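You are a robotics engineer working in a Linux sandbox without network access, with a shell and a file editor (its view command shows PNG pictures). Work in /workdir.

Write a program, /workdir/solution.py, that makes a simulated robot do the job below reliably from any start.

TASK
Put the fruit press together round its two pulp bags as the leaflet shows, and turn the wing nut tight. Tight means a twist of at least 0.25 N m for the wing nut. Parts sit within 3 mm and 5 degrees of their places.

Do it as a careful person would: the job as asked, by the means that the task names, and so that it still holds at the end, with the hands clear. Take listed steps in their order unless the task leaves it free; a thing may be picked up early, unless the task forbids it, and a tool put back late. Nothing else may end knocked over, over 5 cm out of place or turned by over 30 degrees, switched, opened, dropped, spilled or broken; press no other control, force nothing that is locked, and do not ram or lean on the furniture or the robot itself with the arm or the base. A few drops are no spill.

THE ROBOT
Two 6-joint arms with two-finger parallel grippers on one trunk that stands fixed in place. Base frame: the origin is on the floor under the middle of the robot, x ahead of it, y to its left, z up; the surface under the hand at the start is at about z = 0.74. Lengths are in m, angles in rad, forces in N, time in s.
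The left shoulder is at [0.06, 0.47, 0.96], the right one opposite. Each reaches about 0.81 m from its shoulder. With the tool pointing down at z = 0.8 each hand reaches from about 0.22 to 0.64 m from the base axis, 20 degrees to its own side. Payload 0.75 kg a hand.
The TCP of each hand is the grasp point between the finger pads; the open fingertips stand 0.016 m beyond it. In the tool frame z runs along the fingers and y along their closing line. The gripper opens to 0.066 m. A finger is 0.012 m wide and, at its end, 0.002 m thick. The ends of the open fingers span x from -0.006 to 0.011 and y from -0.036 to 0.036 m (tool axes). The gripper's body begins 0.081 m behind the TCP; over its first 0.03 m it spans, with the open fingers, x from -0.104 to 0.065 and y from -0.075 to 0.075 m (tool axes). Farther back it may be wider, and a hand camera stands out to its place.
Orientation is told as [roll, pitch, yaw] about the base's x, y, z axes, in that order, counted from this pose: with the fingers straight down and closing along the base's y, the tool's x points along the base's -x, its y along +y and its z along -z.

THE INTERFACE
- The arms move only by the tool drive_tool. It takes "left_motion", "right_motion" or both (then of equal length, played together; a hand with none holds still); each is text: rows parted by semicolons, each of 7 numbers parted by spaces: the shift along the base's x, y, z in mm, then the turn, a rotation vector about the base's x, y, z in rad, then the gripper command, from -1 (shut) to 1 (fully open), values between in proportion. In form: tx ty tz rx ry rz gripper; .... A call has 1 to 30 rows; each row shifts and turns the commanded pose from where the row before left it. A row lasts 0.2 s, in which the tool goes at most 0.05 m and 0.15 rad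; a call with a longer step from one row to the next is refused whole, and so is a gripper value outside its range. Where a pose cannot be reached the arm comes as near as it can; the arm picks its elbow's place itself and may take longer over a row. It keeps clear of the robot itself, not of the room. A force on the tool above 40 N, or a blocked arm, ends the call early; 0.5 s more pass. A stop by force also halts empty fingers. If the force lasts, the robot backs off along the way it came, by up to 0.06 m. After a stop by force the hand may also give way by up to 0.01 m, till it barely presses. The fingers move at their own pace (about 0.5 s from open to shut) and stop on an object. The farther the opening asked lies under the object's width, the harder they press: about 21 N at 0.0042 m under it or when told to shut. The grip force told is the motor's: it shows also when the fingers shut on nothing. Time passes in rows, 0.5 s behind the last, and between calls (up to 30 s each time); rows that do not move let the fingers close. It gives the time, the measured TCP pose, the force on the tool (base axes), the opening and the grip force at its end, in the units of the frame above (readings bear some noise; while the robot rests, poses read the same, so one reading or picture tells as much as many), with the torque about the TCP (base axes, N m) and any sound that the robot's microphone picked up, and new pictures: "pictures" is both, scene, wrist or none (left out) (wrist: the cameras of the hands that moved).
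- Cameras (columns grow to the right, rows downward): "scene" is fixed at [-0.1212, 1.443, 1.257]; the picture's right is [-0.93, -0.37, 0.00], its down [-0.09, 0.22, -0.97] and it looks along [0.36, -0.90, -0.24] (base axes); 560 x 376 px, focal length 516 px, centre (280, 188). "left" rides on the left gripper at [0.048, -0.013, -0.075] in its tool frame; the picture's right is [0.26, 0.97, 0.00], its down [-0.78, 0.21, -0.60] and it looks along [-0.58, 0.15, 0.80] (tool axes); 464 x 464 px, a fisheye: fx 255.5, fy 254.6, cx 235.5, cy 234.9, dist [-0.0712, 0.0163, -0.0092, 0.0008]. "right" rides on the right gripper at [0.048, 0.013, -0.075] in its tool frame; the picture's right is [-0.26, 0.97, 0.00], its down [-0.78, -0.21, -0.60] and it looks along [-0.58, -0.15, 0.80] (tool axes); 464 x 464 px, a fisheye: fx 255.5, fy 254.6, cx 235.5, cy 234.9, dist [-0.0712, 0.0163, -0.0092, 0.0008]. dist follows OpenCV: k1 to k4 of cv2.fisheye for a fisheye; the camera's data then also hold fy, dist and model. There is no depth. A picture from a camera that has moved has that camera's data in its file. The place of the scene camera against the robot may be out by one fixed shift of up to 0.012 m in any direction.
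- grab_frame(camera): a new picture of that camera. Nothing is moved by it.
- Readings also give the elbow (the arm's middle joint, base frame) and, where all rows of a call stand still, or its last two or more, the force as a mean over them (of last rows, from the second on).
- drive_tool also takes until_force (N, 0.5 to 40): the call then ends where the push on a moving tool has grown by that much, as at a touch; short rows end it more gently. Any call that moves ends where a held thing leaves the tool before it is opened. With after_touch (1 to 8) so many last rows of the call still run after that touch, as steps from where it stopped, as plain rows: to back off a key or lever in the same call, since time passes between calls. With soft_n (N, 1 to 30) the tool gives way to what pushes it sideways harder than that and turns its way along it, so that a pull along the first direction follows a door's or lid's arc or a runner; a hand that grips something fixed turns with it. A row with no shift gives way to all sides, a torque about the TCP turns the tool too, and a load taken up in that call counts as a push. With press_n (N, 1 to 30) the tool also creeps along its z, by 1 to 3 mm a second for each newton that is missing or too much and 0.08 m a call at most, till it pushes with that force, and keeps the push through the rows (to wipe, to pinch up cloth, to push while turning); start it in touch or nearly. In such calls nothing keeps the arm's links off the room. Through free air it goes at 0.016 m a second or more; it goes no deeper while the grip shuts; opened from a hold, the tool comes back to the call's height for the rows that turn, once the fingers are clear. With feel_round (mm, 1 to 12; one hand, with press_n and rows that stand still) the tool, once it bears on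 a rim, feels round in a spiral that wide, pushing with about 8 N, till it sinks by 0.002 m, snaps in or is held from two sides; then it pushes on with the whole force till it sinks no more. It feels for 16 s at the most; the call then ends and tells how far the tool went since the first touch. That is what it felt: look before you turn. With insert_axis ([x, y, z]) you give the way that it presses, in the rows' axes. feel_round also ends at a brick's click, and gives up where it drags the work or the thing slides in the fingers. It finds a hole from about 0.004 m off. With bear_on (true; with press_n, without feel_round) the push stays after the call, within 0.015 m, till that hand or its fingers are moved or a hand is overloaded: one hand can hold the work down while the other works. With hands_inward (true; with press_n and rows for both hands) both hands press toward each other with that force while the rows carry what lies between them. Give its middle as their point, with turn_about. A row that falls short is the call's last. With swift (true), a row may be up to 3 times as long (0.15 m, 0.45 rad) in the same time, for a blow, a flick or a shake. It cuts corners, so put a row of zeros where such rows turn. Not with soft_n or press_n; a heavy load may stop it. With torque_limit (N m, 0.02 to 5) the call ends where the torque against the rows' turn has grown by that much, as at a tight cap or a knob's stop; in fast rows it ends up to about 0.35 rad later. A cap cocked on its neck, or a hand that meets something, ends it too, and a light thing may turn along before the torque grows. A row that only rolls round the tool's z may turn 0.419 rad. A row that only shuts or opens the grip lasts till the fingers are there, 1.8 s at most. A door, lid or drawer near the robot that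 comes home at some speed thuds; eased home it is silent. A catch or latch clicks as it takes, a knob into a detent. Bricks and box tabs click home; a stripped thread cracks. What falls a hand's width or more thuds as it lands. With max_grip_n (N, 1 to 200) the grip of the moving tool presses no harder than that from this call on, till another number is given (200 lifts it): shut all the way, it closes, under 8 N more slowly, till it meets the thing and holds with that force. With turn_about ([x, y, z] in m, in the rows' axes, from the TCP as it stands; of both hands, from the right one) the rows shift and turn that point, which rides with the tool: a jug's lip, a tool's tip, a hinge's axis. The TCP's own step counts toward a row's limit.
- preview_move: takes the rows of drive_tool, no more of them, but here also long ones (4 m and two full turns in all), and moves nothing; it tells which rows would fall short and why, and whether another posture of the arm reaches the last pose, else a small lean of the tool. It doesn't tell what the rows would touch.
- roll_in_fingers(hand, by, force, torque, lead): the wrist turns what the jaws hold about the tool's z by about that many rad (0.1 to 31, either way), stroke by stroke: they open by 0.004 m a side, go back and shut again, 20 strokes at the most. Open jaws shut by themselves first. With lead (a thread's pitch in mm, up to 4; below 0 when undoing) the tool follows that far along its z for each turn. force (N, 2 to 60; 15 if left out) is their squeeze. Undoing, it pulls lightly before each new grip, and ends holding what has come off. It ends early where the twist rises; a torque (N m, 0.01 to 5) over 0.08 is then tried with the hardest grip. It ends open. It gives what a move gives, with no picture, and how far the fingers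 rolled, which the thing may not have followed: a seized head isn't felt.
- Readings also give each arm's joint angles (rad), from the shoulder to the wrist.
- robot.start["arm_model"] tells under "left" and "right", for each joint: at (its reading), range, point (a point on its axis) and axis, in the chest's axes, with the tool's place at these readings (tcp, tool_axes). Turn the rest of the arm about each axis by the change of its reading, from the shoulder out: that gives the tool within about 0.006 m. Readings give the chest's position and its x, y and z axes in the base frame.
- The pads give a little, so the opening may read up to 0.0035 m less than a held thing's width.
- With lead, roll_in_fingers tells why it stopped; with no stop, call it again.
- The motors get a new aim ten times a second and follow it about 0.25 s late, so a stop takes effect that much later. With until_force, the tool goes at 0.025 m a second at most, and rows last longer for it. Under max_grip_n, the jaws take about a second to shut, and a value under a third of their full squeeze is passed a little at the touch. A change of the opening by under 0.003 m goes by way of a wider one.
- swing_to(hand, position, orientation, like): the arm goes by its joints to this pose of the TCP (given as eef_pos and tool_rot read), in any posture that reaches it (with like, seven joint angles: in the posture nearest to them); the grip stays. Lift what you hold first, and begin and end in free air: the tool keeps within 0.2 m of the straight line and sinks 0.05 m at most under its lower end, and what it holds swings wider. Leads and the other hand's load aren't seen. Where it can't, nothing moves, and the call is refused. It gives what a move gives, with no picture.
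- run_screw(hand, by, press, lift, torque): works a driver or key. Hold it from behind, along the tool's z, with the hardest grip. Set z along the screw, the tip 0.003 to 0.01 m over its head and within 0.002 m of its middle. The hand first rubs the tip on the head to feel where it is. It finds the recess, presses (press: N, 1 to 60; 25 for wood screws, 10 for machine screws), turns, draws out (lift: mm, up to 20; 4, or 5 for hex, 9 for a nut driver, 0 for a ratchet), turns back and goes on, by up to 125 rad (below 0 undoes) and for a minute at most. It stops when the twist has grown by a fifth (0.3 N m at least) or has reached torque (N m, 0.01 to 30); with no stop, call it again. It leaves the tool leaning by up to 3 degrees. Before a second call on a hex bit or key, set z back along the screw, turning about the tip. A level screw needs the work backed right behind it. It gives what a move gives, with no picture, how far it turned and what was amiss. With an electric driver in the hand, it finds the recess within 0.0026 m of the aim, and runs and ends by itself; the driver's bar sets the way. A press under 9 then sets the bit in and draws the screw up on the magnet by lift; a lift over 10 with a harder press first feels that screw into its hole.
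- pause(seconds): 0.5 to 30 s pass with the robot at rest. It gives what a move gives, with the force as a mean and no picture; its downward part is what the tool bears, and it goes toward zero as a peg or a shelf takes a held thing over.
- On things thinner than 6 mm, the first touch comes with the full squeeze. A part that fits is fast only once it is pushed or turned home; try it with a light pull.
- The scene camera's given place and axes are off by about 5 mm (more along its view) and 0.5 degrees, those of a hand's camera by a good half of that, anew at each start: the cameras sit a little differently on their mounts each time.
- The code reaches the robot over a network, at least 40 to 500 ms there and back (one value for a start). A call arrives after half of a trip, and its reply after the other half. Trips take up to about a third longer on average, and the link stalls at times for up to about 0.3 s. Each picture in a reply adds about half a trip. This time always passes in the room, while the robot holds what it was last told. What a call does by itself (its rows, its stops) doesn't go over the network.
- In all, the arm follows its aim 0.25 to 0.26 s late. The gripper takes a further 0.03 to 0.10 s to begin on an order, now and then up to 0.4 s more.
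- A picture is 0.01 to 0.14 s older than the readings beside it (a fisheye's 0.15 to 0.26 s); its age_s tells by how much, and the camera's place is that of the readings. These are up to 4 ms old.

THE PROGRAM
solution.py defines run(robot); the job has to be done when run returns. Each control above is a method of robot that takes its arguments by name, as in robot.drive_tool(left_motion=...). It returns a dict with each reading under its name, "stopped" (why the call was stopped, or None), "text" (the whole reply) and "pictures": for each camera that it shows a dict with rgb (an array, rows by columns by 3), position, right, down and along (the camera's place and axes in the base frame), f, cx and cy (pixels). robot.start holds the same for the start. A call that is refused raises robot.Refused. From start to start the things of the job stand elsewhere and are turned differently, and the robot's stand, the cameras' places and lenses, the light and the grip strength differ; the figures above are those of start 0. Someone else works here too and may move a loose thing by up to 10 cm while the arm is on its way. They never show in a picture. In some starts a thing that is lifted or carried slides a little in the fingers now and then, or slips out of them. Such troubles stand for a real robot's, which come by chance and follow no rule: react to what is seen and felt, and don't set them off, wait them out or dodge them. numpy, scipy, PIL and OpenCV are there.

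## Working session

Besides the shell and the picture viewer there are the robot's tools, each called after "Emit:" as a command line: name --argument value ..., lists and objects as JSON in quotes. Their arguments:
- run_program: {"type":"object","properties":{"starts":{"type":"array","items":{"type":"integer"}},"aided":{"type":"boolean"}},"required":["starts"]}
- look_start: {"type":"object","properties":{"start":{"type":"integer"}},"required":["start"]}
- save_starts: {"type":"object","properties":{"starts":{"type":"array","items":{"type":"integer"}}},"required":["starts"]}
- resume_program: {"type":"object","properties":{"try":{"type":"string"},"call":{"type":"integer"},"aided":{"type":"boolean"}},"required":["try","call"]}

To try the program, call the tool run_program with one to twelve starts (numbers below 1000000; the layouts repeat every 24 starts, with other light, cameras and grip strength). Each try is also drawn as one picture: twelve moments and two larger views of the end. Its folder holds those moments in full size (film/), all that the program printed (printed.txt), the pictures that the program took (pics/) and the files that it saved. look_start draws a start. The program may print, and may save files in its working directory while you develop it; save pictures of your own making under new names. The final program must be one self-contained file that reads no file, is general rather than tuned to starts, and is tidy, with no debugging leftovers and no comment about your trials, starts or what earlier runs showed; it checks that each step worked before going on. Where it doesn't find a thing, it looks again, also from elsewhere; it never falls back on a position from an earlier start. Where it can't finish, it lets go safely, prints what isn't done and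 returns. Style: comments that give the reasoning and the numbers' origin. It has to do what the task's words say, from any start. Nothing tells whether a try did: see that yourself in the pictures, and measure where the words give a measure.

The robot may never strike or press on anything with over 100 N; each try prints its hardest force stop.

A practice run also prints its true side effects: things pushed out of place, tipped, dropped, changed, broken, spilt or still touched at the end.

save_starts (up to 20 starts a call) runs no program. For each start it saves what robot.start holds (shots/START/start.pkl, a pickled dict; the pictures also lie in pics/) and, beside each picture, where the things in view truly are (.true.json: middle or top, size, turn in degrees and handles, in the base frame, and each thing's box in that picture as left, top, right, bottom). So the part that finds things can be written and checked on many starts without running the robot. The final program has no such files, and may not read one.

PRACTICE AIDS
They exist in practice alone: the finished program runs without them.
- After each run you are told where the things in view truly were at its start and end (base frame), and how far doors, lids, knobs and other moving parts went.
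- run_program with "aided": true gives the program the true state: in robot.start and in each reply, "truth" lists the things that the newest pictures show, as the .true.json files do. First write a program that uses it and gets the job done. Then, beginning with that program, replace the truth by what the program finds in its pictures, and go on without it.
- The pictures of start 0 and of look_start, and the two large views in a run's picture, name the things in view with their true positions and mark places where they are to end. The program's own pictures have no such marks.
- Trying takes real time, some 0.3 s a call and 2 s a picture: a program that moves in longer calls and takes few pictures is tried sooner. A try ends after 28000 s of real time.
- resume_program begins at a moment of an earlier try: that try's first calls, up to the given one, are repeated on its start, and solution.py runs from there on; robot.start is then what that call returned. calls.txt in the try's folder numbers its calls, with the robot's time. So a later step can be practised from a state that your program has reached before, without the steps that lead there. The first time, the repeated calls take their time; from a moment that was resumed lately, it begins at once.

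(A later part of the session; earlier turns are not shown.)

```bash
cd /workdir; cat src/40_vision.py src/55_finding.py
```

```text
# ---------------------------------------------------------------- pictures
class View:
    """A picture from a hand's fisheye, with the readings that it was taken at."""

    def __init__(self, arm, picture):
        self.arm, self.read, self.opening = arm, arm.read, arm.opening
        self.image = cv2.GaussianBlur(np.ascontiguousarray(picture["rgb"]), (0, 0), 0.6)
        self.focal = np.float32([picture["f"], picture["fy"]])
        self.centre = np.float32([picture["cx"], picture["cy"]])
        self.bend = np.float32([*picture["dist"][::-1], 1])
        self.open = self.open_pixels()
        self.call = Rec.me and Rec.me.n  #dev
        self.trim = np.eye(4)  # what is known of this one view's error, in the camera's axes

    @property
    def camera(self):
        """Worked out anew each time, because the calibration keeps improving."""
        return self.arm.fk(self.read + self.arm.offset) @ self.arm.mount @ self.trim

    def pixels(self, points):
        """Where points, given in the camera's axes, show in the picture."""
        radius = np.hypot(points[..., 0], points[..., 1]) + 1e-12
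        angle = np.minimum(np.arctan2(radius, points[..., 2]), 1.5)
        scale = angle * np.polyval(self.bend, angle * angle) / radius
        return points[..., :2] * scale[..., None] * self.focal + self.centre

    def sample(self, image, pixels):
        """The image's values at the pixels (any array of them); 0 outside the picture."""
        flat = pixels.reshape(-1, 2).astype(np.float32)
        padded = np.resize(flat, (len(flat) // 1000 + 1, 1000, 2))  # remap takes no very long rows
        values = cv2.remap(image, padded, None, cv2.INTER_LINEAR).reshape(-1, *image.shape[2:])
        return values[:len(flat)].reshape(pixels.shape[:-1] + image.shape[2:]).astype(np.float32)

    def shows(self, pixels, distance=1.0):
        """Whether the pixels show what lies that far from the camera."""
        return self.sample(self.open, pixels) > np.minimum(1000 * distance, 254)

    def labels(self):
        labels = materials(tints(self.image) - self.arm.table_tint)
        labels[(self.image.max(2) > 250) & (labels != BRASS)] = GLARE
        labels[self.open < 255] = UNSEEN
        return labels

    def project(self, points):
        into = inv(self.camera).astype(np.float32)
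        return self.pixels(points.astype(np.float32) @ into[:3, :3].T + into[:3, 3])

    def labels_at(self, points):
        column, row = np.moveaxis(self.project(points) + 0.5, -1, 0).astype(np.int32)
        return self.labels[row.clip(0, self.labels.shape[0] - 1), column.clip(0, self.labels.shape[1] - 1)]

    def open_pixels(self):
        """How far (mm) each pixel sees: 255 into the room, less at the fingers, 0 at the rail and the rim."""
        mask = np.zeros(self.image.shape[:2], np.uint8)
        cv2.circle(mask, tuple(self.centre.astype(int).tolist()), int(1.02 * self.focal[0]), 255, -1)
        mask[:3], mask[-50:], mask[:, :3], mask[:, -3:] = 0, 0, 0, 0
        depth = np.full_like(mask, 255)
        z = np.linspace(FINGER[0, 0], FINGER[-1, 0], 25)
        back, front, inner, outer = finger_cut(z)
        cuts = apply(inv(self.arm.mount), [np.stack([np.stack([x, side * (self.opening / 2 + y), z], -1) for x in
                                                     np.linspace(back, front, 4) for y in (inner, outer)], 1)
                                           for side in (1, -1)])
        pieces = np.concatenate([cuts[:, 1:], cuts[:, :-1]], 2).reshape(-1, 16, 3)
        for piece in sorted(pieces, key=lambda piece: -norm(piece, axis=1).min()):
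            cv2.fillConvexPoly(depth, cv2.convexHull(np.int32(self.pixels(piece))), 1000 * norm(piece, axis=1).min())
        return cv2.erode(np.minimum(mask, depth), np.ones((5, 5)))

    def steps(self, pixels, normals, polarity, span, material=None):
        """The changes of colour met along each normal within span pixels: where, and how strong.
        If a material is given, those count little that have it on neither side."""
        along = np.arange(-span - 1, span + 1.1, 0.5)
        line = pixels[:, None] + along[:, None] * normals[:, None]
        aside = (normals[:, ::-1] * [1, -1])[:, None]
        colours = self.sample(self.image, np.stack([line - aside, line, line + aside])).mean(0)
        change = colours[:, 2:] - colours[:, :-2]
        slope = norm(change, axis=2) * (change.sum(2) * polarity[:, None] >= 0)
        before, peak, after = slope[:, :-2], slope[:, 1:-1], slope[:, 2:]
        where = along[2:-2] + 0.5 * np.clip(0.5 * (before - after) / (before - 2 * peak + after - 1e-6), -0.5, 0.5)
        contrast = np.minimum(peak / (colours[:, 2:-2].mean(2) + 30), 0.4)
        if material:
            sides = line[:, 2:-2] + np.multiply.outer([-3, -1.5, 1.5, 3], normals[:, None])
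            contrast *= np.maximum(self.sample(np.uint8(self.labels == material) * 255, sides).max(0) / 255, 0.15)
        return where, contrast * ((peak > before) & (peak >= after))


class Sight:
    """A view with its camera's pose, and the solids that may hide a part, in the part's outer frame."""

    def __init__(self, view, camera, screens):
        self.view, self.eye, self.into, self.screens = view, camera[:3, 3], inv(camera), screens

    def pixels(self, points):
        return self.view.pixels(points @ self.into[:3, :3].T + self.into[:3, 3])

    def visible(self, shape, T):
        """Those edge points of the shape at T that the picture shows, in the shape's axes."""
        eye = apply(inv(T), self.eye)
        edges = shape.outline(eye)
        edges = edges[self.view.shows(self.pixels(apply(T, edges[:, 0])), norm(edges[:, 0] - eye, axis=1))]
        edges = edges[~shape.solids.hide(eye, edges[:, 0])]
        return edges[~self.screens.hide(self.eye, apply(T, edges[:, 0]), skin=-0.0005)]

    def measure(self, edges, T, span, material=None):
        """For each edge point: how it moves across its edge as T is nudged, and the steps found there."""
        points, along, brighter = (edges @ T[:3, :3].T).swapaxes(0, 1)
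        pixels = self.pixels(points + T[:3, 3])
        slopes = (self.pixels(points + T[:3, 3] + 1e-5 * np.eye(3)[:, None]) - pixels) / 1e-5
        normals = unit(np.einsum("ni,ink->nk", along, slopes))[:, ::-1] * [1, -1]
        across = np.einsum("ink,nk->ni", slopes, normals)
        polarity = np.sign((across * brighter).sum(1))
        return np.hstack([across, np.cross(points, across)]), *self.view.steps(pixels, normals, polarity, span, material)


class Fit:
    """The pose near a guess at which a shape's edges lie on those in the pictures.

    Each edge point is drawn to all steps of colour near it, the more the stronger and nearer they
    are, and 'near' narrows from round to round. score is the share of points that end on a step."""

    def __init__(self, shape, guess, doubt, sights, widths=(5, 3.5, 2.5, 1.5, 1, 0.8), start=None):
        T, prior = guess if start is None else start, np.linalg.inv(doubt)
        for turn, width in enumerate(widths):
            if turn % 2 == 0:
                shown = [sight.visible(shape, T) for sight in sights]
            self.count = sum(map(len, shown))
            self.T, self.information, self.score = T, np.zeros((6, 6)), 0.0
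            if self.count < 12:
                return
            found = [sight.measure(edges, T, max(3, int(2.5 * width)), shape.plain and shape.material)
                     for sight, edges in zip(sights, shown)]
            J, where, strength = (np.concatenate(part) for part in zip(*found))
            x, drift = np.zeros(6), gap(T, guess)
            for _ in range(6):
                off = where - (J @ x)[:, None]
                pull = strength ** 2 * np.exp(-0.5 * (off / width) ** 2)
                total = pull.sum(1)
                weight = total / (total + 0.003) / width ** 2
                self.information = J.T @ (J * weight[:, None])
                slope = J.T @ (weight * (pull * off).sum(1) / (total + 1e-12)) - prior @ (drift + x)
                x += np.linalg.solve(self.information + prior, slope)
            T = nudged(T, x)
        hits = np.minimum((strength * (np.abs(where - (J @ x)[:, None]) < 1)).max(1) / 0.08, 1)
        self.T, self.score = T, hits.mean()
        self.doubt = np.linalg.inv(self.information / 4 + prior)  # neighbouring points err alike


def find_mount(arm, picture):
    """Measures where the fisheye sits on the hand, by where the open fingers show in its picture."""
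    view, doubt = View(arm, picture), spread([0.004] * 3, [0.006] * 3)
    view.open[:] = 255
    fit = Fit(FINGERS, np.eye(4), doubt, [Sight(view, arm.mount, Solids())], widths=(14, 10, 7, 5, 3, 2, 1, 0.8))
    arm.mount_doubt = doubt
    if fit.score > 0.7:
        arm.mount = inv(fit.T) @ arm.mount
        arm.mount_doubt = carried(fit.doubt + spread([0.0003] * 3, [0] * 3), inv(arm.mount), np.zeros(3))


class Calibration:
    """Finds where the hands and their cameras truly are, from sightings of the pan.

    What the motors read differs from the truth by an offset at each joint, and each camera sits a
    little off its told place. The unknowns are these 12 numbers for each arm and the pan's pose."""

    # One sighting's own error: the encoders' steps, and edges that shading shifts a little.
    NOISE = spread([0.0004] * 3, 0.0025, 0.0025, 0.002)

    def __init__(self, arms, pan):
        self.arms, self.pan, self.x = arms, pan, np.zeros(24)
        self.first_mounts = [arm.mount for arm in arms]
        joints = spread(0.025, 0.005, 0.005, 0.05, 0.05, 0.05)
        self.doubt = block_diag(joints, arms[0].mount_doubt, joints, arms[1].mount_doubt,
                                spread(0.05, 0.05, 0.002, 0.002, 0.002, 0.3))
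        self.pan_may_have_moved(0, 0)

    def pan_may_have_moved(self, shift, turn):
        """What is known so far becomes the prior for the sightings to come."""
        self.doubt[24:, 24:] += spread(shift, shift, 0, 0, 0, turn)
        self.prior, self.sightings = (self.x.copy(), self.pan, np.linalg.inv(self.doubt)), []

    def slopes(self, arm, read, point):
        """How the pan, as this arm sees it, moves against the pan itself with each unknown."""
        tool, centres, axes = arm.links(read + arm.offset)
        camera = tool @ arm.mount
        centres, axes = np.vstack([centres, [camera[:3, 3]] * 3]), np.vstack([axes, camera[:3, :3].T])
        turns = np.hstack([np.cross(axes, point - centres), axes])
        J = np.zeros((30, 6))
        first = 12 * self.arms.index(arm)
        J[first:first + 12] = np.vstack([turns[:6], np.hstack([axes[6:], np.zeros((3, 3))]), turns[6:]])
        J[24:] = -np.eye(6)
        return J.T

    def expected_doubt(self, view):
        J = self.slopes(view.arm, view.read, self.pan[:3, 3])
        return J @ self.doubt @ J.T + self.NOISE

    def add(self, view, fit):
        information = fit.information / 4
        weight = information @ np.linalg.inv(np.eye(6) + self.NOISE @ information)
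        self.sightings.append((view.arm, view.read, inv(view.camera) @ fit.T, weight))
        x0, pan0, prior = self.prior
        for _ in range(3):
            H, slope = prior.copy(), prior @ np.r_[self.x - x0, gap(self.pan, pan0)]
            for arm, read, seen, weight in self.sightings:
                T = arm.fk(read + arm.offset) @ arm.mount @ seen
                J, miss = self.slopes(arm, read, T[:3, 3]), gap(T, self.pan)
                if seen is not self.sightings[-1][2]:  # an old sighting that disagrees counts for less
                    weight = weight / (1 + miss @ weight @ miss / 40)
                H += J.T @ weight @ J
                slope += J.T @ weight @ miss
            step = -np.linalg.solve(H, slope)
            self.x, self.pan, self.doubt = self.x + step[:24], nudged(self.pan, step[24:]), np.linalg.inv(H)
            for arm, mount, x in zip(self.arms, self.first_mounts, self.x.reshape(2, 12)):
                arm.plan = arm.plan + x[:6] - arm.offset
                arm.offset, arm.mount = x[:6], mount @ pose(x[6:9], rot(x[9:]))


# ---------------------------------------------------------------- finding things
WORK_AREA = np.array([[0.17, -0.72], [0.85, 0.72]])  # what the hands reach, in front of the robot's bench
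ATTITUDES = np.array([np.eye(3)] * 5 + [rx(np.pi), rx(np.pi / 2), rx(-np.pi / 2), ry(np.pi / 2), ry(-np.pi / 2)])


def table_tint(views):
    """The commonest tint near that of pale wood, where the views show the table's plane."""
    points = np.c_[RANDOM.uniform(*WORK_AREA, (5000, 2)), np.full(5000, TABLE)]
    pixels = [view.project(points) for view in views]
    colours = np.vstack([view.sample(view.image, at[view.shows(at)]) for view, at in zip(views, pixels)])
    seen, tint = tints(colours[colours.max(1) < 248]), np.array([0.15, 0.25, 5.4])
    for width in (0.1, 0.06, 0.04, 0.03, 0.03):
        tint = np.average(seen, 0, np.exp(-0.5 * (((seen - tint) / [width, width, 0.12]) ** 2).sum(1)) + 1e-9)
    return np.float32(tint)


def agreement(material, points, views):
    """How well the views agree that the points, along the last axis but one, are of the material:
    from 1 down to -1. Bare ground speaks against it; another part may merely stand in front."""
    worth, telling = np.full(WHITE + 1, -0.3), np.ones(WHITE + 1)
    worth[[UNSEEN, PINE, WALNUT, GLARE, material]], telling[UNSEEN] = (0, -1, -1, -0.5, 1), 0
    if material in (WHITE, BRASS):  # metal often glares
        worth[GLARE], telling[GLARE] = 0.1, 0.2
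    votes = seen = 0
    for view in views:
        labels = view.labels_at(points)
        votes, seen = votes + worth[labels].mean(-1), seen + telling[labels].mean(-1)
    return votes / (seen + 0.03 * len(views) + 0.02)


def best_views(point, views, count=6):
    """The nearest views that show the point."""
    showing = [view for view in views if view.shows(view.project(point))]
    return sorted(showing, key=lambda view: norm(view.camera[:3, 3] - point))[:count]


def sights_of(room, point, views, without=()):
    """The views, each with the things that may stand between it and something at the point."""
    sights = []
    for view in views:
        camera, screens = view.camera, Solids()
        line = np.linspace(camera[:3, 3], point, 12)
        for thing in room.things:
            if thing not in without and norm(line - thing.middle, axis=1).min() < thing.shape.reach + 0.08:
                screens += thing.shape.solids.at(thing.T)
        sights.append(Sight(view, camera, screens))
    return sights


def unexplained(room, views, without=()):
    """Copies of the views that are blind where known things show."""
    hulls = [(thing.shape.material, apply(thing.T, thing.shape.bulk.corners(0.003)))
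             for thing in room.things if thing not in without]
    copies = [copy.copy(view) for view in views]
    for view in copies:
        covered, view.labels = np.zeros_like(view.labels), view.labels.copy()
        for material, corners in hulls:
            for hull in np.int32(view.project(corners)):
                cv2.fillConvexPoly(covered, cv2.convexHull(hull), 1)
            view.labels[(covered > 0) & (view.labels == material)] = UNSEEN
            covered[:] = 0
    return copies


def oddness(room, shape, T):
    """A price for poses that things seldom take: sunk in the ground, afloat, or not upright."""
    skin = apply(T, shape.skin)
    afloat = (skin[..., 2] - room.lookup(room.height, skin)).min(-1)
    sunk = (room.lookup(room.lowest, skin) - skin[..., 2]).max(-1)
    upright = (T[..., None, 2, :3] * shape.alike[:, :3, 2]).sum(-1).max(-1)
    return 30 * np.maximum(0, sunk - 0.003) + np.clip(20 * (afloat - 0.002), 0, 0.2) + 0.1 * np.minimum(1, 1 - upright) ** 0.5


def evolve(T, worth, doubt, pivot):
    """Breeds poses from the guesses T, in ever smaller steps, toward the one of the greatest worth.
    doubt sets the first steps, which turn about the pivot."""
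    for scale in (1, 0.75, 0.55, 0.4, 0.28, 0.2, 0.14, 0):
        T = T[np.argsort(-worth(T))[:25]]
        steps = (RANDOM.normal(0, scale, (300, 6)) * RANDOM.random((300, 6)) ** 2) @ np.linalg.cholesky(doubt).T
        T = np.vstack([T, nudged(T[np.arange(300) % len(T)] @ pose(pivot), steps) @ pose(-pivot)])
    return T[0]


def refined(room, shape, T, doubt, views, without=(), width=3, frame=None):
    """The fit near T to the nearest views. Its quality is high only if both edges and colour agree.
    The doubt is told about the frame, or else about the part's middle."""
    middle = apply(T, shape.middle)
    views = best_views(middle, views)
    fit = Fit(shape, T, carried(doubt, pose(middle) if frame is None else frame, T[:3, 3]),
              sights_of(room, middle, views, without), np.geomspace(width, 0.8, 6))
    fit.colour = agreement(shape.material, apply(fit.T, shape.core), views)
    fit.quality = fit.score * fit.count / (fit.count + 30) * max(fit.colour, 0)
    return fit


def fitted(room, shape, T, views, without=()):
    """The same for a rough T. Most things stand level on the ground, so that is tried too, and
    preferred if it fits as well."""
    T = min(T @ shape.alike, key=tilt_of)
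    fit = refined(room, shape, T, spread([0.004] * 3, [0.15] * 3), views, without)
    if tilt_of(T) < 0.5 and T[2, 3] < BOARD + 0.02:
        R, ground = rz(yaw_of(T)), np.median(room.lookup(room.height, apply(T, shape.skin)))
        T = pose(np.r_[(apply(T, shape.middle) - R @ shape.middle)[:2], min(ground, BOARD)], R)
        level = refined(room, shape, T, spread(0.004, 0.004, 0.002, 0.01, 0.01, 0.15), views, without)
        level.quality *= 1.08
        return max(fit, level, key=lambda fit: fit.quality)
    return fit


def guesses_in(room, shape, views, area, without):
    """Poses in which the part may rest on the ground in the area, the likeliest first."""
    cell = min(0.008, 0.25 * shape.reach)
    low, high = np.r_[area[0], TABLE], np.r_[area[1], BOARD + shape.body[:, 2].max() + 0.025]
    axes = [np.arange(a, b, cell) for a, b in zip(low, high)]
    spots = grid(*axes)
    worth = np.full(len(spots), -0.3)
    free = room.lookup(room.table, spots) & (room.lookup(room.height, spots) <= BOARD)
    worth[free] = agreement(shape.material, spots[free, None], views)
    spots, volume = spots[worth > 0.1], worth.reshape([len(axis) for axis in axes])
    spots = spots[room.distance(spots, without, ground=False) > 0.008]
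    if not len(spots):
        return np.zeros((0, 4, 4))
    count = min(100000, 300 * len(spots))
    R = rz(RANDOM.uniform(0, 2 * np.pi, count)) @ RANDOM.choice(ATTITUDES, count)
    at = RANDOM.choice(spots, count) - np.einsum("nij,nj->ni", R, RANDOM.choice(shape.body, count))
    at[:, 2] = room.lookup(room.height, at + R @ shape.middle) - (R[:, 2] @ shape.skin.T).min(1)
    T = pose(at, R)
    inside, outside = (ndimage.map_coordinates(volume, np.moveaxis((apply(T, points[:16]) - low) / cell, -1, 0),
                                               order=0, cval=-0.2) for points in (shape.body, shape.halo))
    merit = inside.mean(1) - 0.7 * np.maximum(outside, 0).mean(1) + 0.1 * (R[:, 2, 2] > 0.9)
    return T[np.argsort(-merit)[:max(3000, count // 5)]]


def search(room, shape, views, area, count=1, without=()):
    """Up to count parts of this shape in the area (two corners), apart from the known things."""
    views = unexplained(room, views, without)
    guesses, fits = guesses_in(room, shape, views, area, without), []
    for _ in range(2 * count + 8):
        if not len(guesses) or sum(fit.quality > SURE for fit in fits) >= count:
            break
        middles = apply(guesses, shape.middle)
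        away, seen = norm(middles - middles[0], axis=1), best_views(middles[0], views)
        T = evolve(guesses[away < 0.02][:200],
                   lambda T: agreement(shape.material, apply(T, shape.body), seen) - oddness(room, shape, T),
                   spread(0.015, 0.015, 0.01, 0.3, 0.3, 0.6), shape.middle)
        fit = max((fitted(room, shape, T @ turn, views, without) for turn in shape.nearly_alike),
                  key=lambda fit: fit.quality)
        fit.quality *= 1 - oddness(room, shape, fit.T)
        rivals = [other for other in fits if shape.bulk.distance(apply(inv(other.T) @ fit.T, shape.body)).min() < 0.003]
        if fit.quality > max([LIKELY] + [other.quality for other in rivals]):
            fits = [other for other in fits if other not in rivals] + [fit]
        guesses = guesses[away > max(0.02, 0.5 * shape.reach * (fit.quality < 0.7 * LIKELY))]
        if fit in fits:
            depth = shape.bulk.distance(apply(inv(fit.T) @ guesses, shape.body[:6]).reshape(-1, 3))
            guesses = guesses[depth.reshape(-1, 6).min(1) > 0.005]
    return sorted(fits, key=lambda fit: -fit.quality)[:count]


LIKELY, SURE = 0.25, 0.5


def patches(mask, least):
    """The outlines of the mask's solid patches of more than least square metres."""
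    solid = cv2.morphologyEx(mask.astype(np.uint8), cv2.MORPH_OPEN, np.ones((5, 5)))
    outlines = cv2.findContours(solid, cv2.RETR_EXTERNAL, cv2.CHAIN_APPROX_SIMPLE)[0]
    return [outline for outline in outlines if cv2.contourArea(outline) * CELL ** 2 > least]


def filled(outlines):
    """The mask of the outlines' convex hulls."""
    mask = np.zeros(MAP_SIZE, np.uint8)
    for outline in outlines:
        cv2.fillConvexPoly(mask, cv2.convexHull(np.int32(np.round(outline))), 1)
    return mask > 0


def inside_edge(cells, light, weight, outward):
    """The cells on the table's side of one of its edges. That is the straight line, about square
    to the bearing outward, across which the light falls off the most."""
    best, inside = 0.0, None
    for angle in outward + np.radians(np.arange(-6, 6.1, 0.5)):
        bins = np.int32(cells @ heading(angle)[:2] / CELL + 300)
        total = np.bincount(bins, weight)
        profile = np.bincount(bins, weight * light) / (total + 1e-9)
        fall = (profile[:-3] - profile[3:]) * profile[:-3] * np.minimum(total[:-3], total[3:])
        if fall.max() > best:
            best, inside = fall.max(), bins <= fall.argmax() + 1
    return inside.reshape(MAP_SIZE)


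def chart_ground(room, views):
    """Maps the table, the boards on it and the leaflet's stand. Near views count the most."""
    cells = room.cells()
    points = np.c_[cells, np.full(len(cells), TABLE + 0.003)]
    votes, light = np.zeros((WHITE + 1, len(cells))), 0
    for view in views:
        labels, weight = view.labels_at(points), norm(points - view.camera[:3, 3], axis=1) ** -4
        lit = (view.sample(view.image[..., 0], view.project(points)) + 6) / np.exp(view.arm.table_tint[2])
        labels[(lit < 0.5) & np.isin(labels, (PINE, WHITE))] = UNKNOWN  # the floor has much the same tint
        votes[labels, np.arange(len(cells))] += weight
        light = light + weight * np.minimum(lit, 1) * (labels != UNSEEN)
    seen = votes[UNKNOWN:].sum(0) + 1e-9
    share, (x, y) = (votes / seen).reshape(-1, *MAP_SIZE), cells.T
    room.table = (inside_edge(cells, light / seen, (seen > 1) & (x < 0.4) & (np.abs(y) < 0.55), np.pi)
                  & inside_edge(cells, light / seen, (seen > 1) & (np.abs(x - 0.55) < 0.22) & (y > 0.45), np.pi / 2))
    dark = share[WALNUT] + share[OAK]
    boards = patches((dark > 0.7 * (dark + share[PINE])) & (dark > 0.3) & room.table, 0.02)
    room.board = filled([cv2.boxPoints(cv2.minAreaRect(outline)) for outline in boards])
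    paper = filled(patches((share[WHITE] + share[GLARE] > 0.5) & (share[WHITE] > 0.2) & room.table, 0.03))
    room.height = np.where(ndimage.binary_dilation(room.board), BOARD, TABLE)
    room.lowest = np.where(ndimage.binary_erosion(room.board & (share[WALNUT] > 0.3), iterations=2), BOARD, TABLE)
    room.height[ndimage.binary_dilation(paper, iterations=4)] = LEAFLET_TOP
```

```bash
cd /workdir; cat src/27_colours.py src/30_shapes.py
```

```text
# ---------------------------------------------------------------- colours
# A colour is told as log(red / green), log(green / blue) and log(red), less the same for the table
# in that camera, which takes out the light and the camera's cast. Each material lies along a line
# from lit to shaded. The ends, and the scatter round the line, were measured in pictures.
UNSEEN, UNKNOWN, GLARE, PINE, WALNUT, OAK, CHERRY, RED, PINK, BRASS, WHITE = range(11)
COLOURS = ((PINE, (-0.04, -0.01, 0.05), (0.04, 0.04, -0.4), 0.025),  # the table
           (WALNUT, (0.11, 0.02, -0.3), (0.17, 0.10, -0.8), 0.028),  # the boards
           (OAK, (0.16, 0.21, -0.1), (0.33, 0.38, -0.9), 0.04),  # the staves
           (CHERRY, (0.14, -0.11, -0.25), (0.36, 0.12, -1.1), 0.028),  # the plate
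           (RED, (0.24, -0.20, -0.3), (0.70, -0.19, -0.7), 0.03),  # the pan and the nut, glossy
           (RED, (0.60, -0.08, -0.9), (1.50, -0.20, -1.4), 0.09),
           (PINK, (0.31, -0.29, -0.25), (0.56, -0.30, -1.2), 0.035),  # the bags
           (PINK, (0.45, -0.24, -0.9), (0.50, -0.14, -1.3), 0.04),
           (BRASS, (-0.08, 0.25, 0.1), (0.20, 0.90, -0.4), 0.08),  # the washer
           (WHITE, (-0.14, -0.23, 0.0), (-0.02, -0.09, -0.6), 0.03))  # steel and paper


def tints(rgb):
    red, green, blue = np.moveaxis(np.log(rgb + np.float32(6)), -1, 0)
    return np.stack([red - green, green - blue, red], -1)


def materials(tint):
    """The likeliest material for each tint."""
    best, labels = np.full(tint.shape[:-1], np.inf), np.full(tint.shape[:-1], UNKNOWN, np.uint8)
    for label, lit, shaded, scatter in COLOURS:
        scale = np.float32([scatter, scatter, 0.22])
        off, line = (tint - np.float32(lit)) / scale, np.float32(np.subtract(shaded, lit)) / scale
        off -= np.clip(off @ line / (line @ line), 0, 1)[..., None] * line
        far = np.einsum("...i,...i", off, off)
        cost = np.where(far < 14, far + 4 * math.log(scatter), np.inf)
        labels[cost < best] = label
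        best = np.minimum(best, cost)
    return labels


# ---------------------------------------------------------------- the parts' shapes
class Solids:
    """A union of solids, each the overlap of a box and a tube round that box's z axis."""

    def __init__(self, items=()):
        self.items = list(items)  # (pose, low corner, high corner, inner radius, outer radius)
        if self.items:
            frames, self.low, self.high, self.inner, self.outer = (np.array(v, float) for v in zip(*self.items))
            self.into = inv(frames)

    def __add__(self, other):
        return Solids(self.items + other.items)

    def at(self, T):
        return Solids((T @ frame, *rest) for frame, *rest in self.items)

    def distance(self, points):
        """From each point to the nearest solid; below 0 inside."""
        local = apply(self.into, points)
        radius = np.hypot(local[..., 0], local[..., 1])
        x, y, z = np.moveaxis(np.maximum(self.low[:, None] - local, local - self.high[:, None]), -1, 0)
        bore = np.where(self.inner > 0, self.inner, -1)[:, None]
        flat = np.maximum(self.corner(x, y), np.maximum(radius - self.outer[:, None], bore - radius))
        return self.corner(flat, z).min(0)

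    @staticmethod
    def corner(a, b):
        return np.where((a > 0) & (b > 0), np.hypot(a, b), np.maximum(a, b))

    def corners(self, margin):
        """For each solid, 24 points whose convex hull takes it in with the margin."""
        reach = np.minimum(self.outer + margin, 1)[:, None, None] * heading(np.arange(12) * np.pi / 6 + 0.2)
        points = np.concatenate([reach - UP, reach + UP], 1).clip(self.low[:, None] - margin, self.high[:, None] + margin)
        return apply(inv(self.into), points)

    def hide(self, eye, points, skin=0.0003):
        """Which points are hidden from the eye; those within skin of a surface lie on it."""
        if not self.items:
            return np.zeros(len(points), bool)
        start = apply(self.into, eye)[:, None]
        ray = apply(self.into, points) - start + 1e-12
        a, b = (self.low[:, None] + skin - start) / ray, (self.high[:, None] - skin - start) / ray
        enter, leave = np.minimum(a, b).max(-1).clip(0, None), np.maximum(a, b).min(-1).clip(None, 1)
        start, ray = start[..., :2], ray[..., :2]
        nearest = np.clip(-(start * ray).sum(-1) / (ray * ray).sum(-1), enter, leave)
        near, first, last = (norm(start + t[..., None] * ray, axis=-1) for t in (nearest, enter, leave))
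        return ((enter < leave) & (near < self.outer[:, None] - skin)
                & (np.maximum(first, last) > self.inner[:, None] + skin)).any(0)


def block(low, high, frame=np.eye(4)):
    return Solids([(frame, low, high, -1, 9)])


def tube(inner, outer, bottom, top, low=(-9, -9)):
    return Solids([(np.eye(4), (*low, bottom), (9, 9, top), inner or -1, outer)])


class Grip(NamedTuple):
    T: np.ndarray  # the tool's pose in the part's axes
    width: float
    opening: float
    cost: float


class Shape:
    """What a kind of part looks like, what room it takes, and how it can be held."""

    def __init__(self, name, material=UNKNOWN, turns=1, reversible_about=None):
        """It looks the same turns times in one turn about z, and upside down about the given height."""
        self.name, self.material = name, material
        self.plain = material in (OAK, PINK, CHERRY)  # whether it shows its colour all over, unlike metal
        self.alike = pose(R=rz(2 * np.pi * np.arange(turns) / turns))
        if reversible_about:
            self.alike = np.vstack([self.alike, self.alike @ pose(2 * reversible_about * UP, rx(np.pi))])
        self.nearly_alike = [np.eye(4)]  # turns that are told apart by small features only
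        self.edges = np.zeros((0, 3, 3))  # a point, the edge's direction, the way to its brighter side
        self.barrels = []  # round sides, whose outline depends on the eye: radius and heights
        self.solids = Solids()
        self.grips = []

    def add(self, points, along, brighter=(0, 0, 0)):
        self.edges = np.concatenate([self.edges, np.stack(np.broadcast_arrays(points, along, brighter), 1)])

    def line(self, a, b, count, frame=np.eye(4), brighter=(0, 0, 0)):
        a, b = apply(frame, [a, b])
        self.add(a + np.outer(np.arange(count) + 0.5, b - a) / count, unit(b - a), frame[:3, :3] @ brighter)

    def arc(self, radius, z, count, half=np.pi, brighter=0):
        out = heading(half * ((2 * np.arange(count) + 1) / count - 1))
        self.add(radius * out + z * UP, np.cross(UP, out), brighter * out)

    def barrel(self, radius, bottom, top, count):
        self.barrels += [(radius, bottom + (top - bottom) * (i + 0.5) / count) for i in range(count)]

    def ring(self, inner, outer, bottom, top, count, sides):
        self.solids += tube(inner, outer, bottom, top)
        self.arc(outer, bottom, count)
        self.arc(outer, top, count)
        self.barrel(outer, bottom, top, sides)

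    def box(self, low, high, counts, frame=np.eye(4)):
        self.solids += block(low, high, frame)
        for corner in itertools.product(*zip(low, high)):
            for axis in range(3):
                if corner[axis] == low[axis]:
                    self.line(corner, np.where(np.arange(3) == axis, high, corner), counts[axis], frame)

    def pinch(self, point, turn, width, leans, cost=0.0, gap=0.006):
        """Adds grips that close along y, turned about z, and open by gap a side. The pads lie at
        the point or, where the fingertips would have no room, a little short of it."""
        for lean, short in itertools.product(np.radians(leans), (0, 0.003, 0.006)):
            R = leaning(turn, lean)
            # With the fisheye on top, the fingers hide what hangs from them.
            price = cost + 100 * short + 0.8 * (lean - 0.15) ** 2 + max(0, -lean)
            self.grips.append(Grip(pose(point - R @ (PAD + short * UP), R), width,
                                   min(width + 2 * gap, FULL_OPENING), price))

    def done(self, bulk=None, coloured=(0, 1)):
        """bulk is a simpler body to keep clear of; coloured, the heights between which the part shows
        its material. Grips that run into the part itself are dropped."""
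        self.bulk = bulk or self.solids
        points = self.edges[:, 0]
        self.middle = (points.min(0) + points.max(0)) / 2
        self.reach = norm(points - self.middle, axis=1).max()
        self.skin = points[::1 + len(points) // 80]
        # Points just inside the edges show the part's colour from wherever it is seen.
        inner = RANDOM.choice(points, 4000) + RANDOM.normal(0, 0.002, (4000, 3))
        inner = inner[(coloured[0] < inner[:, 2]) & (inner[:, 2] < coloured[1])]
        depth = -self.solids.distance(inner)
        self.body = inner[depth > 0.4 * depth.max()][:48]
        # Points deep inside it still do so if it lies a pixel or two off.
        inner = RANDOM.uniform(inner.min(0), inner.max(0), (20000, 3))
        depth = -self.solids.distance(inner)
        self.core = inner[depth > min(0.7 * depth.max(), 0.005)][:64]
        outer = RANDOM.choice(self.body, 1000) + RANDOM.normal(0, 0.02, (1000, 3))
        self.halo = outer[(self.solids.distance(outer) > 0.012) & (outer[:, 2] > 0)][:16]
        self.grips = [grip for grip in self.grips if min(
            self.solids.distance(apply(grip.T, BALLS + grip.opening * BALL_TRAVEL)) - BALL_RADII) > 0.0003]
        return self

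    def with_part(self, part, height):
        """The same shape with a round part on its axis."""
        both = copy.copy(self)
        both.edges = np.concatenate([self.edges, part.edges + np.outer([height, 0, 0], UP)])
        both.barrels = self.barrels + [(radius, z + height) for radius, z in part.barrels]
        both.solids = self.solids + part.solids.at(pose(height * UP))
        return both

    def outline(self, eye):
        """The edges as seen from the eye (in the shape's own axes), hidden ones too."""
        if not self.barrels:
            return self.edges
        radius, z = np.tile(np.array(self.barrels).T, 2)
        aside = np.arccos(np.minimum(1, radius / norm(eye[:2]))) * np.repeat([1, -1], len(self.barrels))
        points = radius[:, None] * heading(math.atan2(eye[1], eye[0]) + aside) + np.outer(z, UP)
        points = points[self.solids.distance(points) < 0.001]  # a bag has only half of its barrel
        return np.concatenate([self.edges, np.stack(np.broadcast_arrays(points, UP, 0 * UP), 1)])


# The sizes (m) were measured in close pictures. Each part's origin is in the middle of its base.
FLOOR, SOCKET_TOP, RIM_TOP, SPINDLE_TOP = 0.0428, 0.0643, 0.0607, 0.2  # the pan, above the table
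PAN_RADIUS, SOCKET_RADIUS = 0.105, 0.0633
FEET = 0.083 * heading(np.radians([60, 180, 300]))  # each is 0.026 across
SPOUT = np.array([[x, 0, 0.044] for x in (0.114, 0.119, 0.124, 0.128)])


def pan_shape():
    """x points at the spout."""
    s = Shape("pan", RED)
    s.solids = tube(0, 0.105, 0.0396, FLOOR) + tube(0.1015, 0.105, FLOOR, RIM_TOP) + tube(0, 0.007, 0, 0.199)
    s.arc(0.105, RIM_TOP, 96)
    s.arc(0.1015, RIM_TOP, 96, brighter=1)
    s.arc(0.1056, 0.0396, 96)
    s.arc(0.0991, FLOOR, 96, brighter=-1)
    s.arc(0.007, FLOOR, 12)
    s.arc(0.0058, SPINDLE_TOP, 24)
    s.barrel(0.007, FLOOR, 0.196, 30)
    for k in range(8):
        frame = pose(R=rz(k * np.pi / 4))
        for near, far, side in ((0.0552, 0.0586, -1), (0.0682, 0.0714, 1)):
            s.solids += block((near, -0.0238, FLOOR), (far, 0.0238, SOCKET_TOP), frame)
            s.solids += block((0.0552, side * 0.0221 - 0.0017, FLOOR), (0.0714, side * 0.0221 + 0.0017, SOCKET_TOP),
                              frame)
            s.line((0.0586, side * 0.0205, SOCKET_TOP), (0.0682, side * 0.0205, SOCKET_TOP), 3, frame, (0, side, 0))
            s.line((0.0586, side * 0.0238, SOCKET_TOP), (0.0714, side * 0.0238, SOCKET_TOP), 3, frame, (0, -side, 0))
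            s.line((0.0714, side * 0.0238, FLOOR), (0.0714, side * 0.0238, SOCKET_TOP), 5, frame)
        # The walls' tops catch the light, and their feet lie in shadow.
        for x, half, z, brighter in ((0.0552, 0.0238, SOCKET_TOP, 1), (0.0586, 0.0205, SOCKET_TOP, -1),
                                     (0.0682, 0.0205, SOCKET_TOP, 1), (0.0714, 0.0238, SOCKET_TOP, -1),
                                     (0.0552, 0.0238, FLOOR, -1), (0.0714, 0.0238, FLOOR, 1)):
            s.line((x, -half, z), (x, half, z), 8, frame, (brighter, 0, 0))
    return s.done(tube(0, 0.105, 0, FLOOR) + tube(0.1015, 0.105, 0, RIM_TOP) + tube(0.0552, 0.0755, 0, SOCKET_TOP)
                  + tube(0, 0.007, 0, SPINDLE_TOP) + block((0.1, -0.008, 0), (0.137, 0.008, 0.045)), (0, RIM_TOP))


def screen_shape():
    s = Shape("drain screen", WHITE, 24)
    s.ring(0.008, 0.0524, 0, 0.003, 48, 0)
    s.ring(0.008, 0.011, 0.003, 0.022, 16, 4)
    s.arc(0.008, 0.022, 16, brighter=1)
    s.pinch((0, 0, 0.014), 0, 0.022, (0, 20, 30, 36, 42, 48, -50, -56), gap=0.005)
    return s.done()


def bag_shape():
    """Half a ring; x points from the flat face to the round one."""
    s = Shape("pulp bag", PINK, reversible_about=0.04)
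    flat, inner, outer, bottom, top = 0.0025, 0.0138, 0.0505, 0.002, 0.078  # its edges are rounded
    s.solids = tube(inner, outer, bottom, top, low=(flat, -9))
    s.barrel(outer, bottom, top, 14)
    for z in (bottom, top):
        s.arc(outer, z, 32, half=math.acos(flat / outer))
        s.arc(inner, z, 8, half=math.acos(flat / inner))
    for side in (1, -1):
        s.line((flat, side * outer, bottom), (flat, side * outer, top), 12)
        for z in (bottom, top):
            s.line((flat, side * inner, z), (flat, side * outer, z), 7)
        # Beside the notch the fingers clear the spindle. A finger that reaches right into the notch
        # wedges there, so the slanting grips rest on its corner.
        s.pinch((0.0265, -side * 0.021, 0.07), side * np.pi / 2, 0.047, (-35, -20, 0, 20, 30, 40, 50), gap=0.007)
        for turn in (np.pi / 2, -np.pi / 2):
            s.pinch(0.0315 * heading(side * 62 * DEG) + 0.07 * UP, side * 62 * DEG + turn, 0.041, (0, 20, 35, 50),
                    cost=1.5, gap=0.005)
    # A bag in the press has play, and gives way to a fingertip between it and its neighbour.
    return s.done(tube(inner, outer, bottom, top, low=(flat + 0.0045, -9)))


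def stave_shape():
    """x runs through its thickness."""
    s = Shape("stave", OAK, 2, reversible_about=0.055)
    s.box((-0.0044, -0.0198, 0), (0.0044, 0.0198, 0.11), (8, 10, 12))
    for lean in (0, 12, 24, 36, 48, 58):
        s.pinch((0, -0.01 * math.sin(lean * DEG), 0.098), np.pi / 2, 0.009, [lean], gap=0.005)
    s.pinch((0, 0, 0.099), 0, 0.04, (0, 15, 30, 45, 58, 70), cost=0.6, gap=0.004)
    return s.done()


def hoop_shape():
    """An eight-sided skirt, flared at its foot, under a flange; the two lugs stand on the y axis."""
    s = Shape("basket hoop", WHITE, 2)
    s.nearly_alike = pose(R=rz(np.arange(4) * np.pi / 4))
    half, bulk = math.tan(np.pi / 8), tube(0.057, 0.078, 0, 0.021)
    for k in range(8):
        frame = pose(R=rz(k * np.pi / 4))
        s.solids += block((0.0685, -0.071 * half, 0), (0.071, 0.071 * half, 0.021), frame)
        s.solids += block((0.0573, -0.071 * half, 0.018), (0.071, 0.071 * half, 0.021), frame)
        for x, z in ((0.0724, 0), (0.071, 0.021), (0.0573, 0.021)):
            s.line((x, -x * half, z), (x, x * half, z), 8, frame)
    for side in (1, -1):
        lug = (0.0624, -0.0128, 0.021), (0.0674, 0.0128, 0.0403)
        s.box(*lug, (1, 6, 5), pose(R=rz(side * np.pi / 2)))
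        bulk += block(*lug, pose(R=rz(side * np.pi / 2)))
        s.pinch((0, side * 0.065, 0.032), 0, 0.006, (0, 12, 24, 36, 45))
    return s.done(bulk, (0.018, 0.021))  # skirt and lugs mirror what is round them


def plate_shape():
    s = Shape("pressing plate", CHERRY, 24)
    s.ring(0.0075, 0.0544, 0, 0.0135, 56, 2)
    s.ring(0.0075, 0.0197, 0.0135, 0.049, 28, 6)
    s.arc(0.0075, 0.049, 20, brighter=1)
    s.pinch((0, 0, 0.036), 0, 0.04, (0, 12, 24, 36, 45))
    return s.done()


def washer_shape():
    s = Shape("thrust washer", BRASS, 24, reversible_about=0.003)
    s.ring(0.0078, 0.0212, 0.0005, 0.0055, 36, 1)
    s.arc(0.0078, 0.0055, 16)
    for lean in (0, 12, 24, 36, 45):  # the lowest corner of the fingertips ends 0.5 mm over its base
        ahead, down = math.sin(lean * DEG), math.cos(lean * DEG)
        s.pinch((-0.004 * ahead, 0, 0.0005 + 0.008 * down + 0.0055 * ahead), 0, 0.042, [lean], cost=lean / 60)
    return s.done()


def nut_shape():
    """The wings lie along x."""
    s = Shape("wing nut", RED, 2)
    s.ring(0.0075, 0.016, 0, 0.026, 28, 5)
    s.arc(0.0075, 0.026, 16)
    wing = (0.0155, 0.006), (0.04, 0.0135), (0.0445, 0.03), (0.041, 0.036), (0.028, 0.0355), (0.0155, 0.0256)
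    for turn in (0, np.pi):
        s.solids += block((0.016, -0.004, 0.0015), (0.045, 0.004, 0.022), pose(R=rz(turn) @ ry(-17 * DEG)))
        for y, (a, b, count) in itertools.product((0.004, -0.004), zip(wing, wing[1:], (6, 5, 2, 3, 4))):
            s.line((a[0], y, a[1]), (b[0], y, b[1]), count, pose(R=rz(turn)))
    s.pinch((-PAD[0], 0, 0.014), 0, 0.032, [0])  # with the hub on the axis that the hand rolls about
    s.pinch((0, 0, 0.014), 0, 0.032, (15, 30, 42))
    return s.done()


def fingers_shape():
    """The outline of the open fingers as their own fisheye sees it, in the tool's axes."""
    s = Shape("fingers")
    for side in (1, -1):
        s.line((-0.0014, side * 0.0331, 0.015), (-0.0171, side * 0.0374, -0.029), 20, brighter=(0, -side, 0))
        s.line((0.0086, side * 0.0365, 0.015), (0.0169, side * 0.0527, -0.025), 20, brighter=(1, 0, 0))
        s.line((-0.001, side * 0.0331, 0.0157), (0.007, side * 0.0331, 0.0157), 8, brighter=(0, 0, 1))
    return s


PAN, SCREEN, BAG, STAVE = pan_shape(), screen_shape(), bag_shape(), stave_shape()
HOOP, PLATE, WASHER, NUT = hoop_shape(), plate_shape(), washer_shape(), nut_shape()
FINGERS = fingers_shape()
```

```bash
cd /workdir; cat dev/t5.py dev/t6.py; echo ------; cat dev/t7.py dev/t8.py; cat dev/n.sh dev/acc.py; ls runs | tail -12; nproc; free -m
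```

```text
src=open('/workdir/dev/t4.py').read().split("if __name__")[0]; exec(src)
def hypotheses(view):
    thing,held=view.arm.load; tool,shape=view.arm.tool,thing.shape
    pad,sag=tool@pose(PAD),0.006+.5*abs(apply(held,shape.middle)[1]); sights=[Sight(view,view.camera,Solids())]
    def fit_from(T,R,sink,shift,turn,y=.0003,w=6,sg=0):
        T=shifted(pad@pose(R=R)@inv(pad)@T,-sink*UP)
        return Fit(shape,T,carried(spread(shift,y,shift,max(sag,sg),turn,max(0.006,sg)),pad,T[:3,3]),sights,np.geomspace(w,.8,6))
    ev=lambda f:(f.score-.5)*f.count; D=(0,) if sag<.02 else (-.1,-.05,0,.05,.1)
    a=max((fit_from(tool@held,rx(d),0,.0007,.015) for d in D),key=ev)
    b=max((fit_from(tool@held,rx(d),0,.001,.015,.0007,9,.012) for d in D),key=ev)
    c=max((fit_from(shifted(tool@held,tool[:3,1]*y),rx(d),0,.001,.015,.0007,5,.012) for d in D for y in (-.0015,0,.0015)),key=ev)
    fits=[a,b,c]; null=max(fits,key=ev)
    for sink,turn in grid((0,.005,.01),np.linspace(-.45,.45,7)): fits.append(fit_from(null.T,ry(turn),sink,.002,.06))
    return fits
R=[]; rng=np.random.default_rng(1); part=int(sys.argv[1])
for h in H[part::2]:
    if h['run'].startswith('019') and h['n'] in (291,300,302,529,531,542,544,553,555,413,423,433,356,364) or (h['run'][-3:],h['n'])==('243',175): continue
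    for mode in (0,1):
        v,t=case(h); pad=h['tool']@pose(PAD); T0=t.T
        if mode:
            sl=rng.uniform(.003,.012); tu=rng.normal(0,.12)*rng.integers(2); g=-UP; g=g-(g@pad[:3,1])*pad[:3,1]
            T=shifted(pad@pose(R=ry(-tu))@inv(pad)@T0,-sl*g); v.arm.load=(t,inv(h['tool'])@T)
        fits=hypotheses(v); P=h['tool']@v.arm.load[1]; sk=t.shape.skin
        R.append(dict(key=(h['run'][-3:],h['n'],h['name']),mode=mode,score=np.array([f.score for f in fits]),count=np.array([f.count for f in fits]),
            err=np.array([norm(apply(f.T,sk)-apply(T0,sk),axis=1).max() for f in fits]),flat=np.array([norm((apply(f.T,np.zeros(3))-apply(T0,np.zeros(3)))[:2]) for f in fits]),
            moved=np.array([norm(apply(f.T,sk)-apply(P,sk),axis=1).max() for f in fits]),
            colour=np.array([agreement(t.shape.material,apply(f.T,t.shape.core),[v]) for f in fits])))
pickle.dump(R,open('/workdir/dev/hyp%d.pkl'%part,'wb'))
import pickle,numpy as np
np.set_printoptions(suppress=True,precision=2,linewidth=180)
R=sum((pickle.load(open('/workdir/dev/hyp%d.pkl'%G,'rb')) for G in (0,1)),[])
ev=lambda r:(r['score']-.5)*r['count']/r['count'][:3].mean()
for nm in sorted({r['key'][2] for r in R}):
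    Q=[r for r in R if r['key'][2]==nm and not r['mode']]
    print(nm,len(Q),'score p5',np.percentile([r['score'][:3] for r in Q],5,0),'med',np.median([r['score'][:3] for r in Q],0),'err p90',np.percentile([r['err'][:3] for r in Q],90,0)*1e3,'max',np.max([r['err'][:3] for r in Q],0)*1e3)
for S in ([0],[1],[2],[0,1,2]):
  for bonus in (.09,.15,.2,.3):
    E={0:[],1:[]}
    for r in R:
        m=ev(r); m[[i for i in range(3) if i not in S]]=-9; m[:3]+=bonus; k=m.argmax(); E[r['mode']].append((r['err'][k]*1e3,r['flat'][k]*1e3,r['key']))
    print(S,bonus,*['mode%d >6: %d flat>3: %d /%d'%(k,sum(e[0]>6 for e in v),sum(e[1]>3 for e in v),len(v)) for k,v in E.items()],[(k[0],k[1],k[2][-4:]) for e,f,k in E[0] if e>8 and 'hoop' not in k[2]][:8])
------
"""seat inspection test bed"""
exec(open('/workdir/dev/lib.py').read())
class FA:
    def __init__(s,side,cam,mount,op,tint): s.read=np.zeros(6); s.offset=0; s.opening=op; s.mount=mount; s.side=side; s.table_tint=tint; s.tool=cam@inv(mount)
    def fk(s,q): return s.tool
def events(d):
    L=readlog(d); w=open(f'/workdir/runs/{d}/notes.txt').read().split(); first=int(w[0]) if w[1]=='resumed' else 0; f=open(f'/workdir/runs/{d}/press.pkl','rb'); known={}
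    while True:
        try: n,vs,things=pickle.load(f)
        except EOFError: return
        if n-first>=len(L): return
        views=[View(FA(side,cam,mount,op,tint),L[c-first][2]['pictures'][side]) for c,side,cam,mount,op,tint in vs]
        room=Room.__new__(Room); room.things=[Thing(PAN,np.eye(4))]+[Thing(SH[nm],T) for nm,T,S in things]; room.fixtures=block((-9,-9,-9),(-8,-8,-8))
        tr=sum((L[c-first][2].get('truth') or [] for c,*_ in vs[::-1]),[]); pans=[t for t in tr if t['name']=='press pan']
        for t in room.things[1:]:
            t.true=None; c=[u for u in tr if u['name']==t.shape.name]
            if c and pans:
                P=true_pose(pans[0])[1]; G=P@t.T@pose(-np.array([.001,0,0])*(t.shape is BAG)); u=min(c,key=lambda u:norm(u['centre']-apply(G,CENTRES[t.shape]))); per=2*np.pi/len([a for a in t.shape.alike if a[2,2]>0])
                t.true=np.r_[(apply(inv(P),np.array(u['centre']))-apply(inv(P)@G,CENTRES[t.shape]))*1e3,wrap(yaw_of(true_pose(u)[1])-yaw_of(G),per)/DEG*(per>1)*(G[2,2]>0),u['tilt']]
        yield n,room,views
if __name__=='__main__':
  R=[]
  for d in sys.argv[2:]:
    seen=set()
    for n,room,views in events(d):
        for t in room.things[1:]:
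            key=(t.shape.name,*np.round(t.T[:3,3],3)); new=key not in seen; seen.add(key)
            for tag,vs in (('all',views),('far',views[1:]),('two',views[:2])):
                if tag!='all' and not new: continue
                f=refined(room,t.shape,t.T,spread([.003]*2,.002,.03,.03,.04),vs,[t],5); g=gap(f.T@pose(t.shape.middle),t.T@pose(t.shape.middle))
                R.append(dict(run=d[-3:],n=n,name=t.shape.name,new=new,tag=tag,score=f.score,count=f.count,colour=f.colour,off=np.r_[g[:3]*1e3,g[5]/DEG,norm(g[3:5])/DEG],true=t.true,k=len(vs),last=room.things[-1].shape.name,N=len(room.things)-1))
  pickle.dump(R,open('/workdir/dev/seat%s.pkl'%sys.argv[1],'wb'))
import pickle,numpy as np
np.set_printoptions(suppress=True,precision=2,linewidth=180)
R=sum((pickle.load(open('/workdir/dev/seat%d.pkl'%G,'rb')) for G in (0,1)),[])
bad=lambda r:r['true'] is not None and (np.linalg.norm(r['true'][:3])>4.5 or r['true'][4]>4)
for nm in ['drain screen','pulp bag','stave','basket hoop','pressing plate','thrust washer','wing nut']:
  for tag,new in (('all',1),('far',1),('two',1),('all',0)):
    Q=[r for r in R if r['name']==nm and r['tag']==tag and r['new']==new and r['true'] is not None and not bad(r) and r['count']>=60]
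    if not Q: continue
    E=np.array([r['off']-r['true'] for r in Q]); p=lambda k,q:np.percentile([r[k] for r in Q],q)
    print(nm[-6:],tag,new,len(Q),'count',p('count',[0,50]),'score',p('score',[0,5,50]),'col',p('colour',[0,5,50]),'bias',np.median(E,0).round(1),'p95',np.percentile(abs(E-np.median(E,0)),95,0).round(1))
for r in R:
    if r['tag']=='all' and (bad(r) and (r['new'] or r['N']%5==0)): print(r['run'],r['n'],r['name'][-6:],'%.2f %d %.2f'%(r['score'],r['count'],r['colour']),r['off'].round(1),r['true'].round(1))
#!/bin/bash
# n.sh run from to [pattern of lines to leave out]
awk -v a=${2:-0} -v b=${3:-99999} '$1+0>=a && $1+0<=b && $2!="miss" && $2!="pan"' runs/$1/notes.txt | grep -v '^ ' | grep -Ev "${4:-zzz}" | cut -c1-150
"""acc.py runs...: where each load truly was, against its seat, at the end of the trim above it and when checked"""
exec(open('/workdir/dev/lib.py').read())
for d in sys.argv[1:]:
    L=readlog(d); N=[l.split() for l in open(f'/workdir/runs/{d}/notes.txt') if l[0].isdigit()]; first=int(N[0][0]) if N[0][1]=='resumed' else 0
    def rel(n,name):
        tr=L[n-first][2].get('truth') or []; pan=None
        for k in range(n-first,0,-1):
            pan=[t for t in L[k][2].get('truth') or [] if t['name']=='press pan']
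            if pan: break
        P=true_pose(pan[0])[1]; sh=SH[name]; best=None
        for t in tr:
            if t['name']==name:
                for s in SEATS[sh]:
                    G=P@s.T; e=apply(inv(G),np.array(t['centre']))-CENTRES[sh]; per=2*np.pi/len([a for a in sh.alike if a[2,2]>0])
                    r=(e,wrap(yaw_of(true_pose(t)[1])-yaw_of(G),per)/DEG*(per>1),t['tilt'],norm(np.array(t['centre'])-L[n-first][2].get(side+'_eef_pos',last)))
                    if best is None or r[3]+norm(e[:2])<best[3]+norm(best[0][:2]): best=r
        return '%s %d° t%d'%(np.round(best[0]*1e3).astype(int),round(best[1]),best[2]) if best else '?'
    cur=None; line=''; last=np.zeros(3)
    for i,w in enumerate(N):
        n=int(w[0])
        if w[1]=='put' and 'True' in w:
            j=w.index('True'); name=' '.join(w[2:j-1]); side=w[j-1]; cur='hover'
            if not line: line='%s %d %s %s:'%(d[-7:],n,name[-6:],side[0])
        elif cur and w[1]=='miss' and N[i+1][1]!='miss' and cur=='hover': last=np.array(L[n-first][2][side+'_eef_pos']); line+=' above '+rel(n,name); cur='down'
        elif cur and w[1] in('caught','felt'): line+=' | %s %s'%(w[1],rel(n,name))
        elif cur and w[1]=='check': print(line,'| end',rel(n,name)); cur=None; line=''
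        elif cur and w[1]=='TROUBLE': print(line,'| TROUBLE'); cur=None; line=''
022_start20
023_start20
024_start20
025_start20
026_start240
026_start243
026_start244
026_start245
026_start246
026_start248
026_start249
026_start250
2
               total        used        free      shared  buff/cache   available
Mem:            3984         359        3171          13         694        3625
Swap:              0           0           0
```

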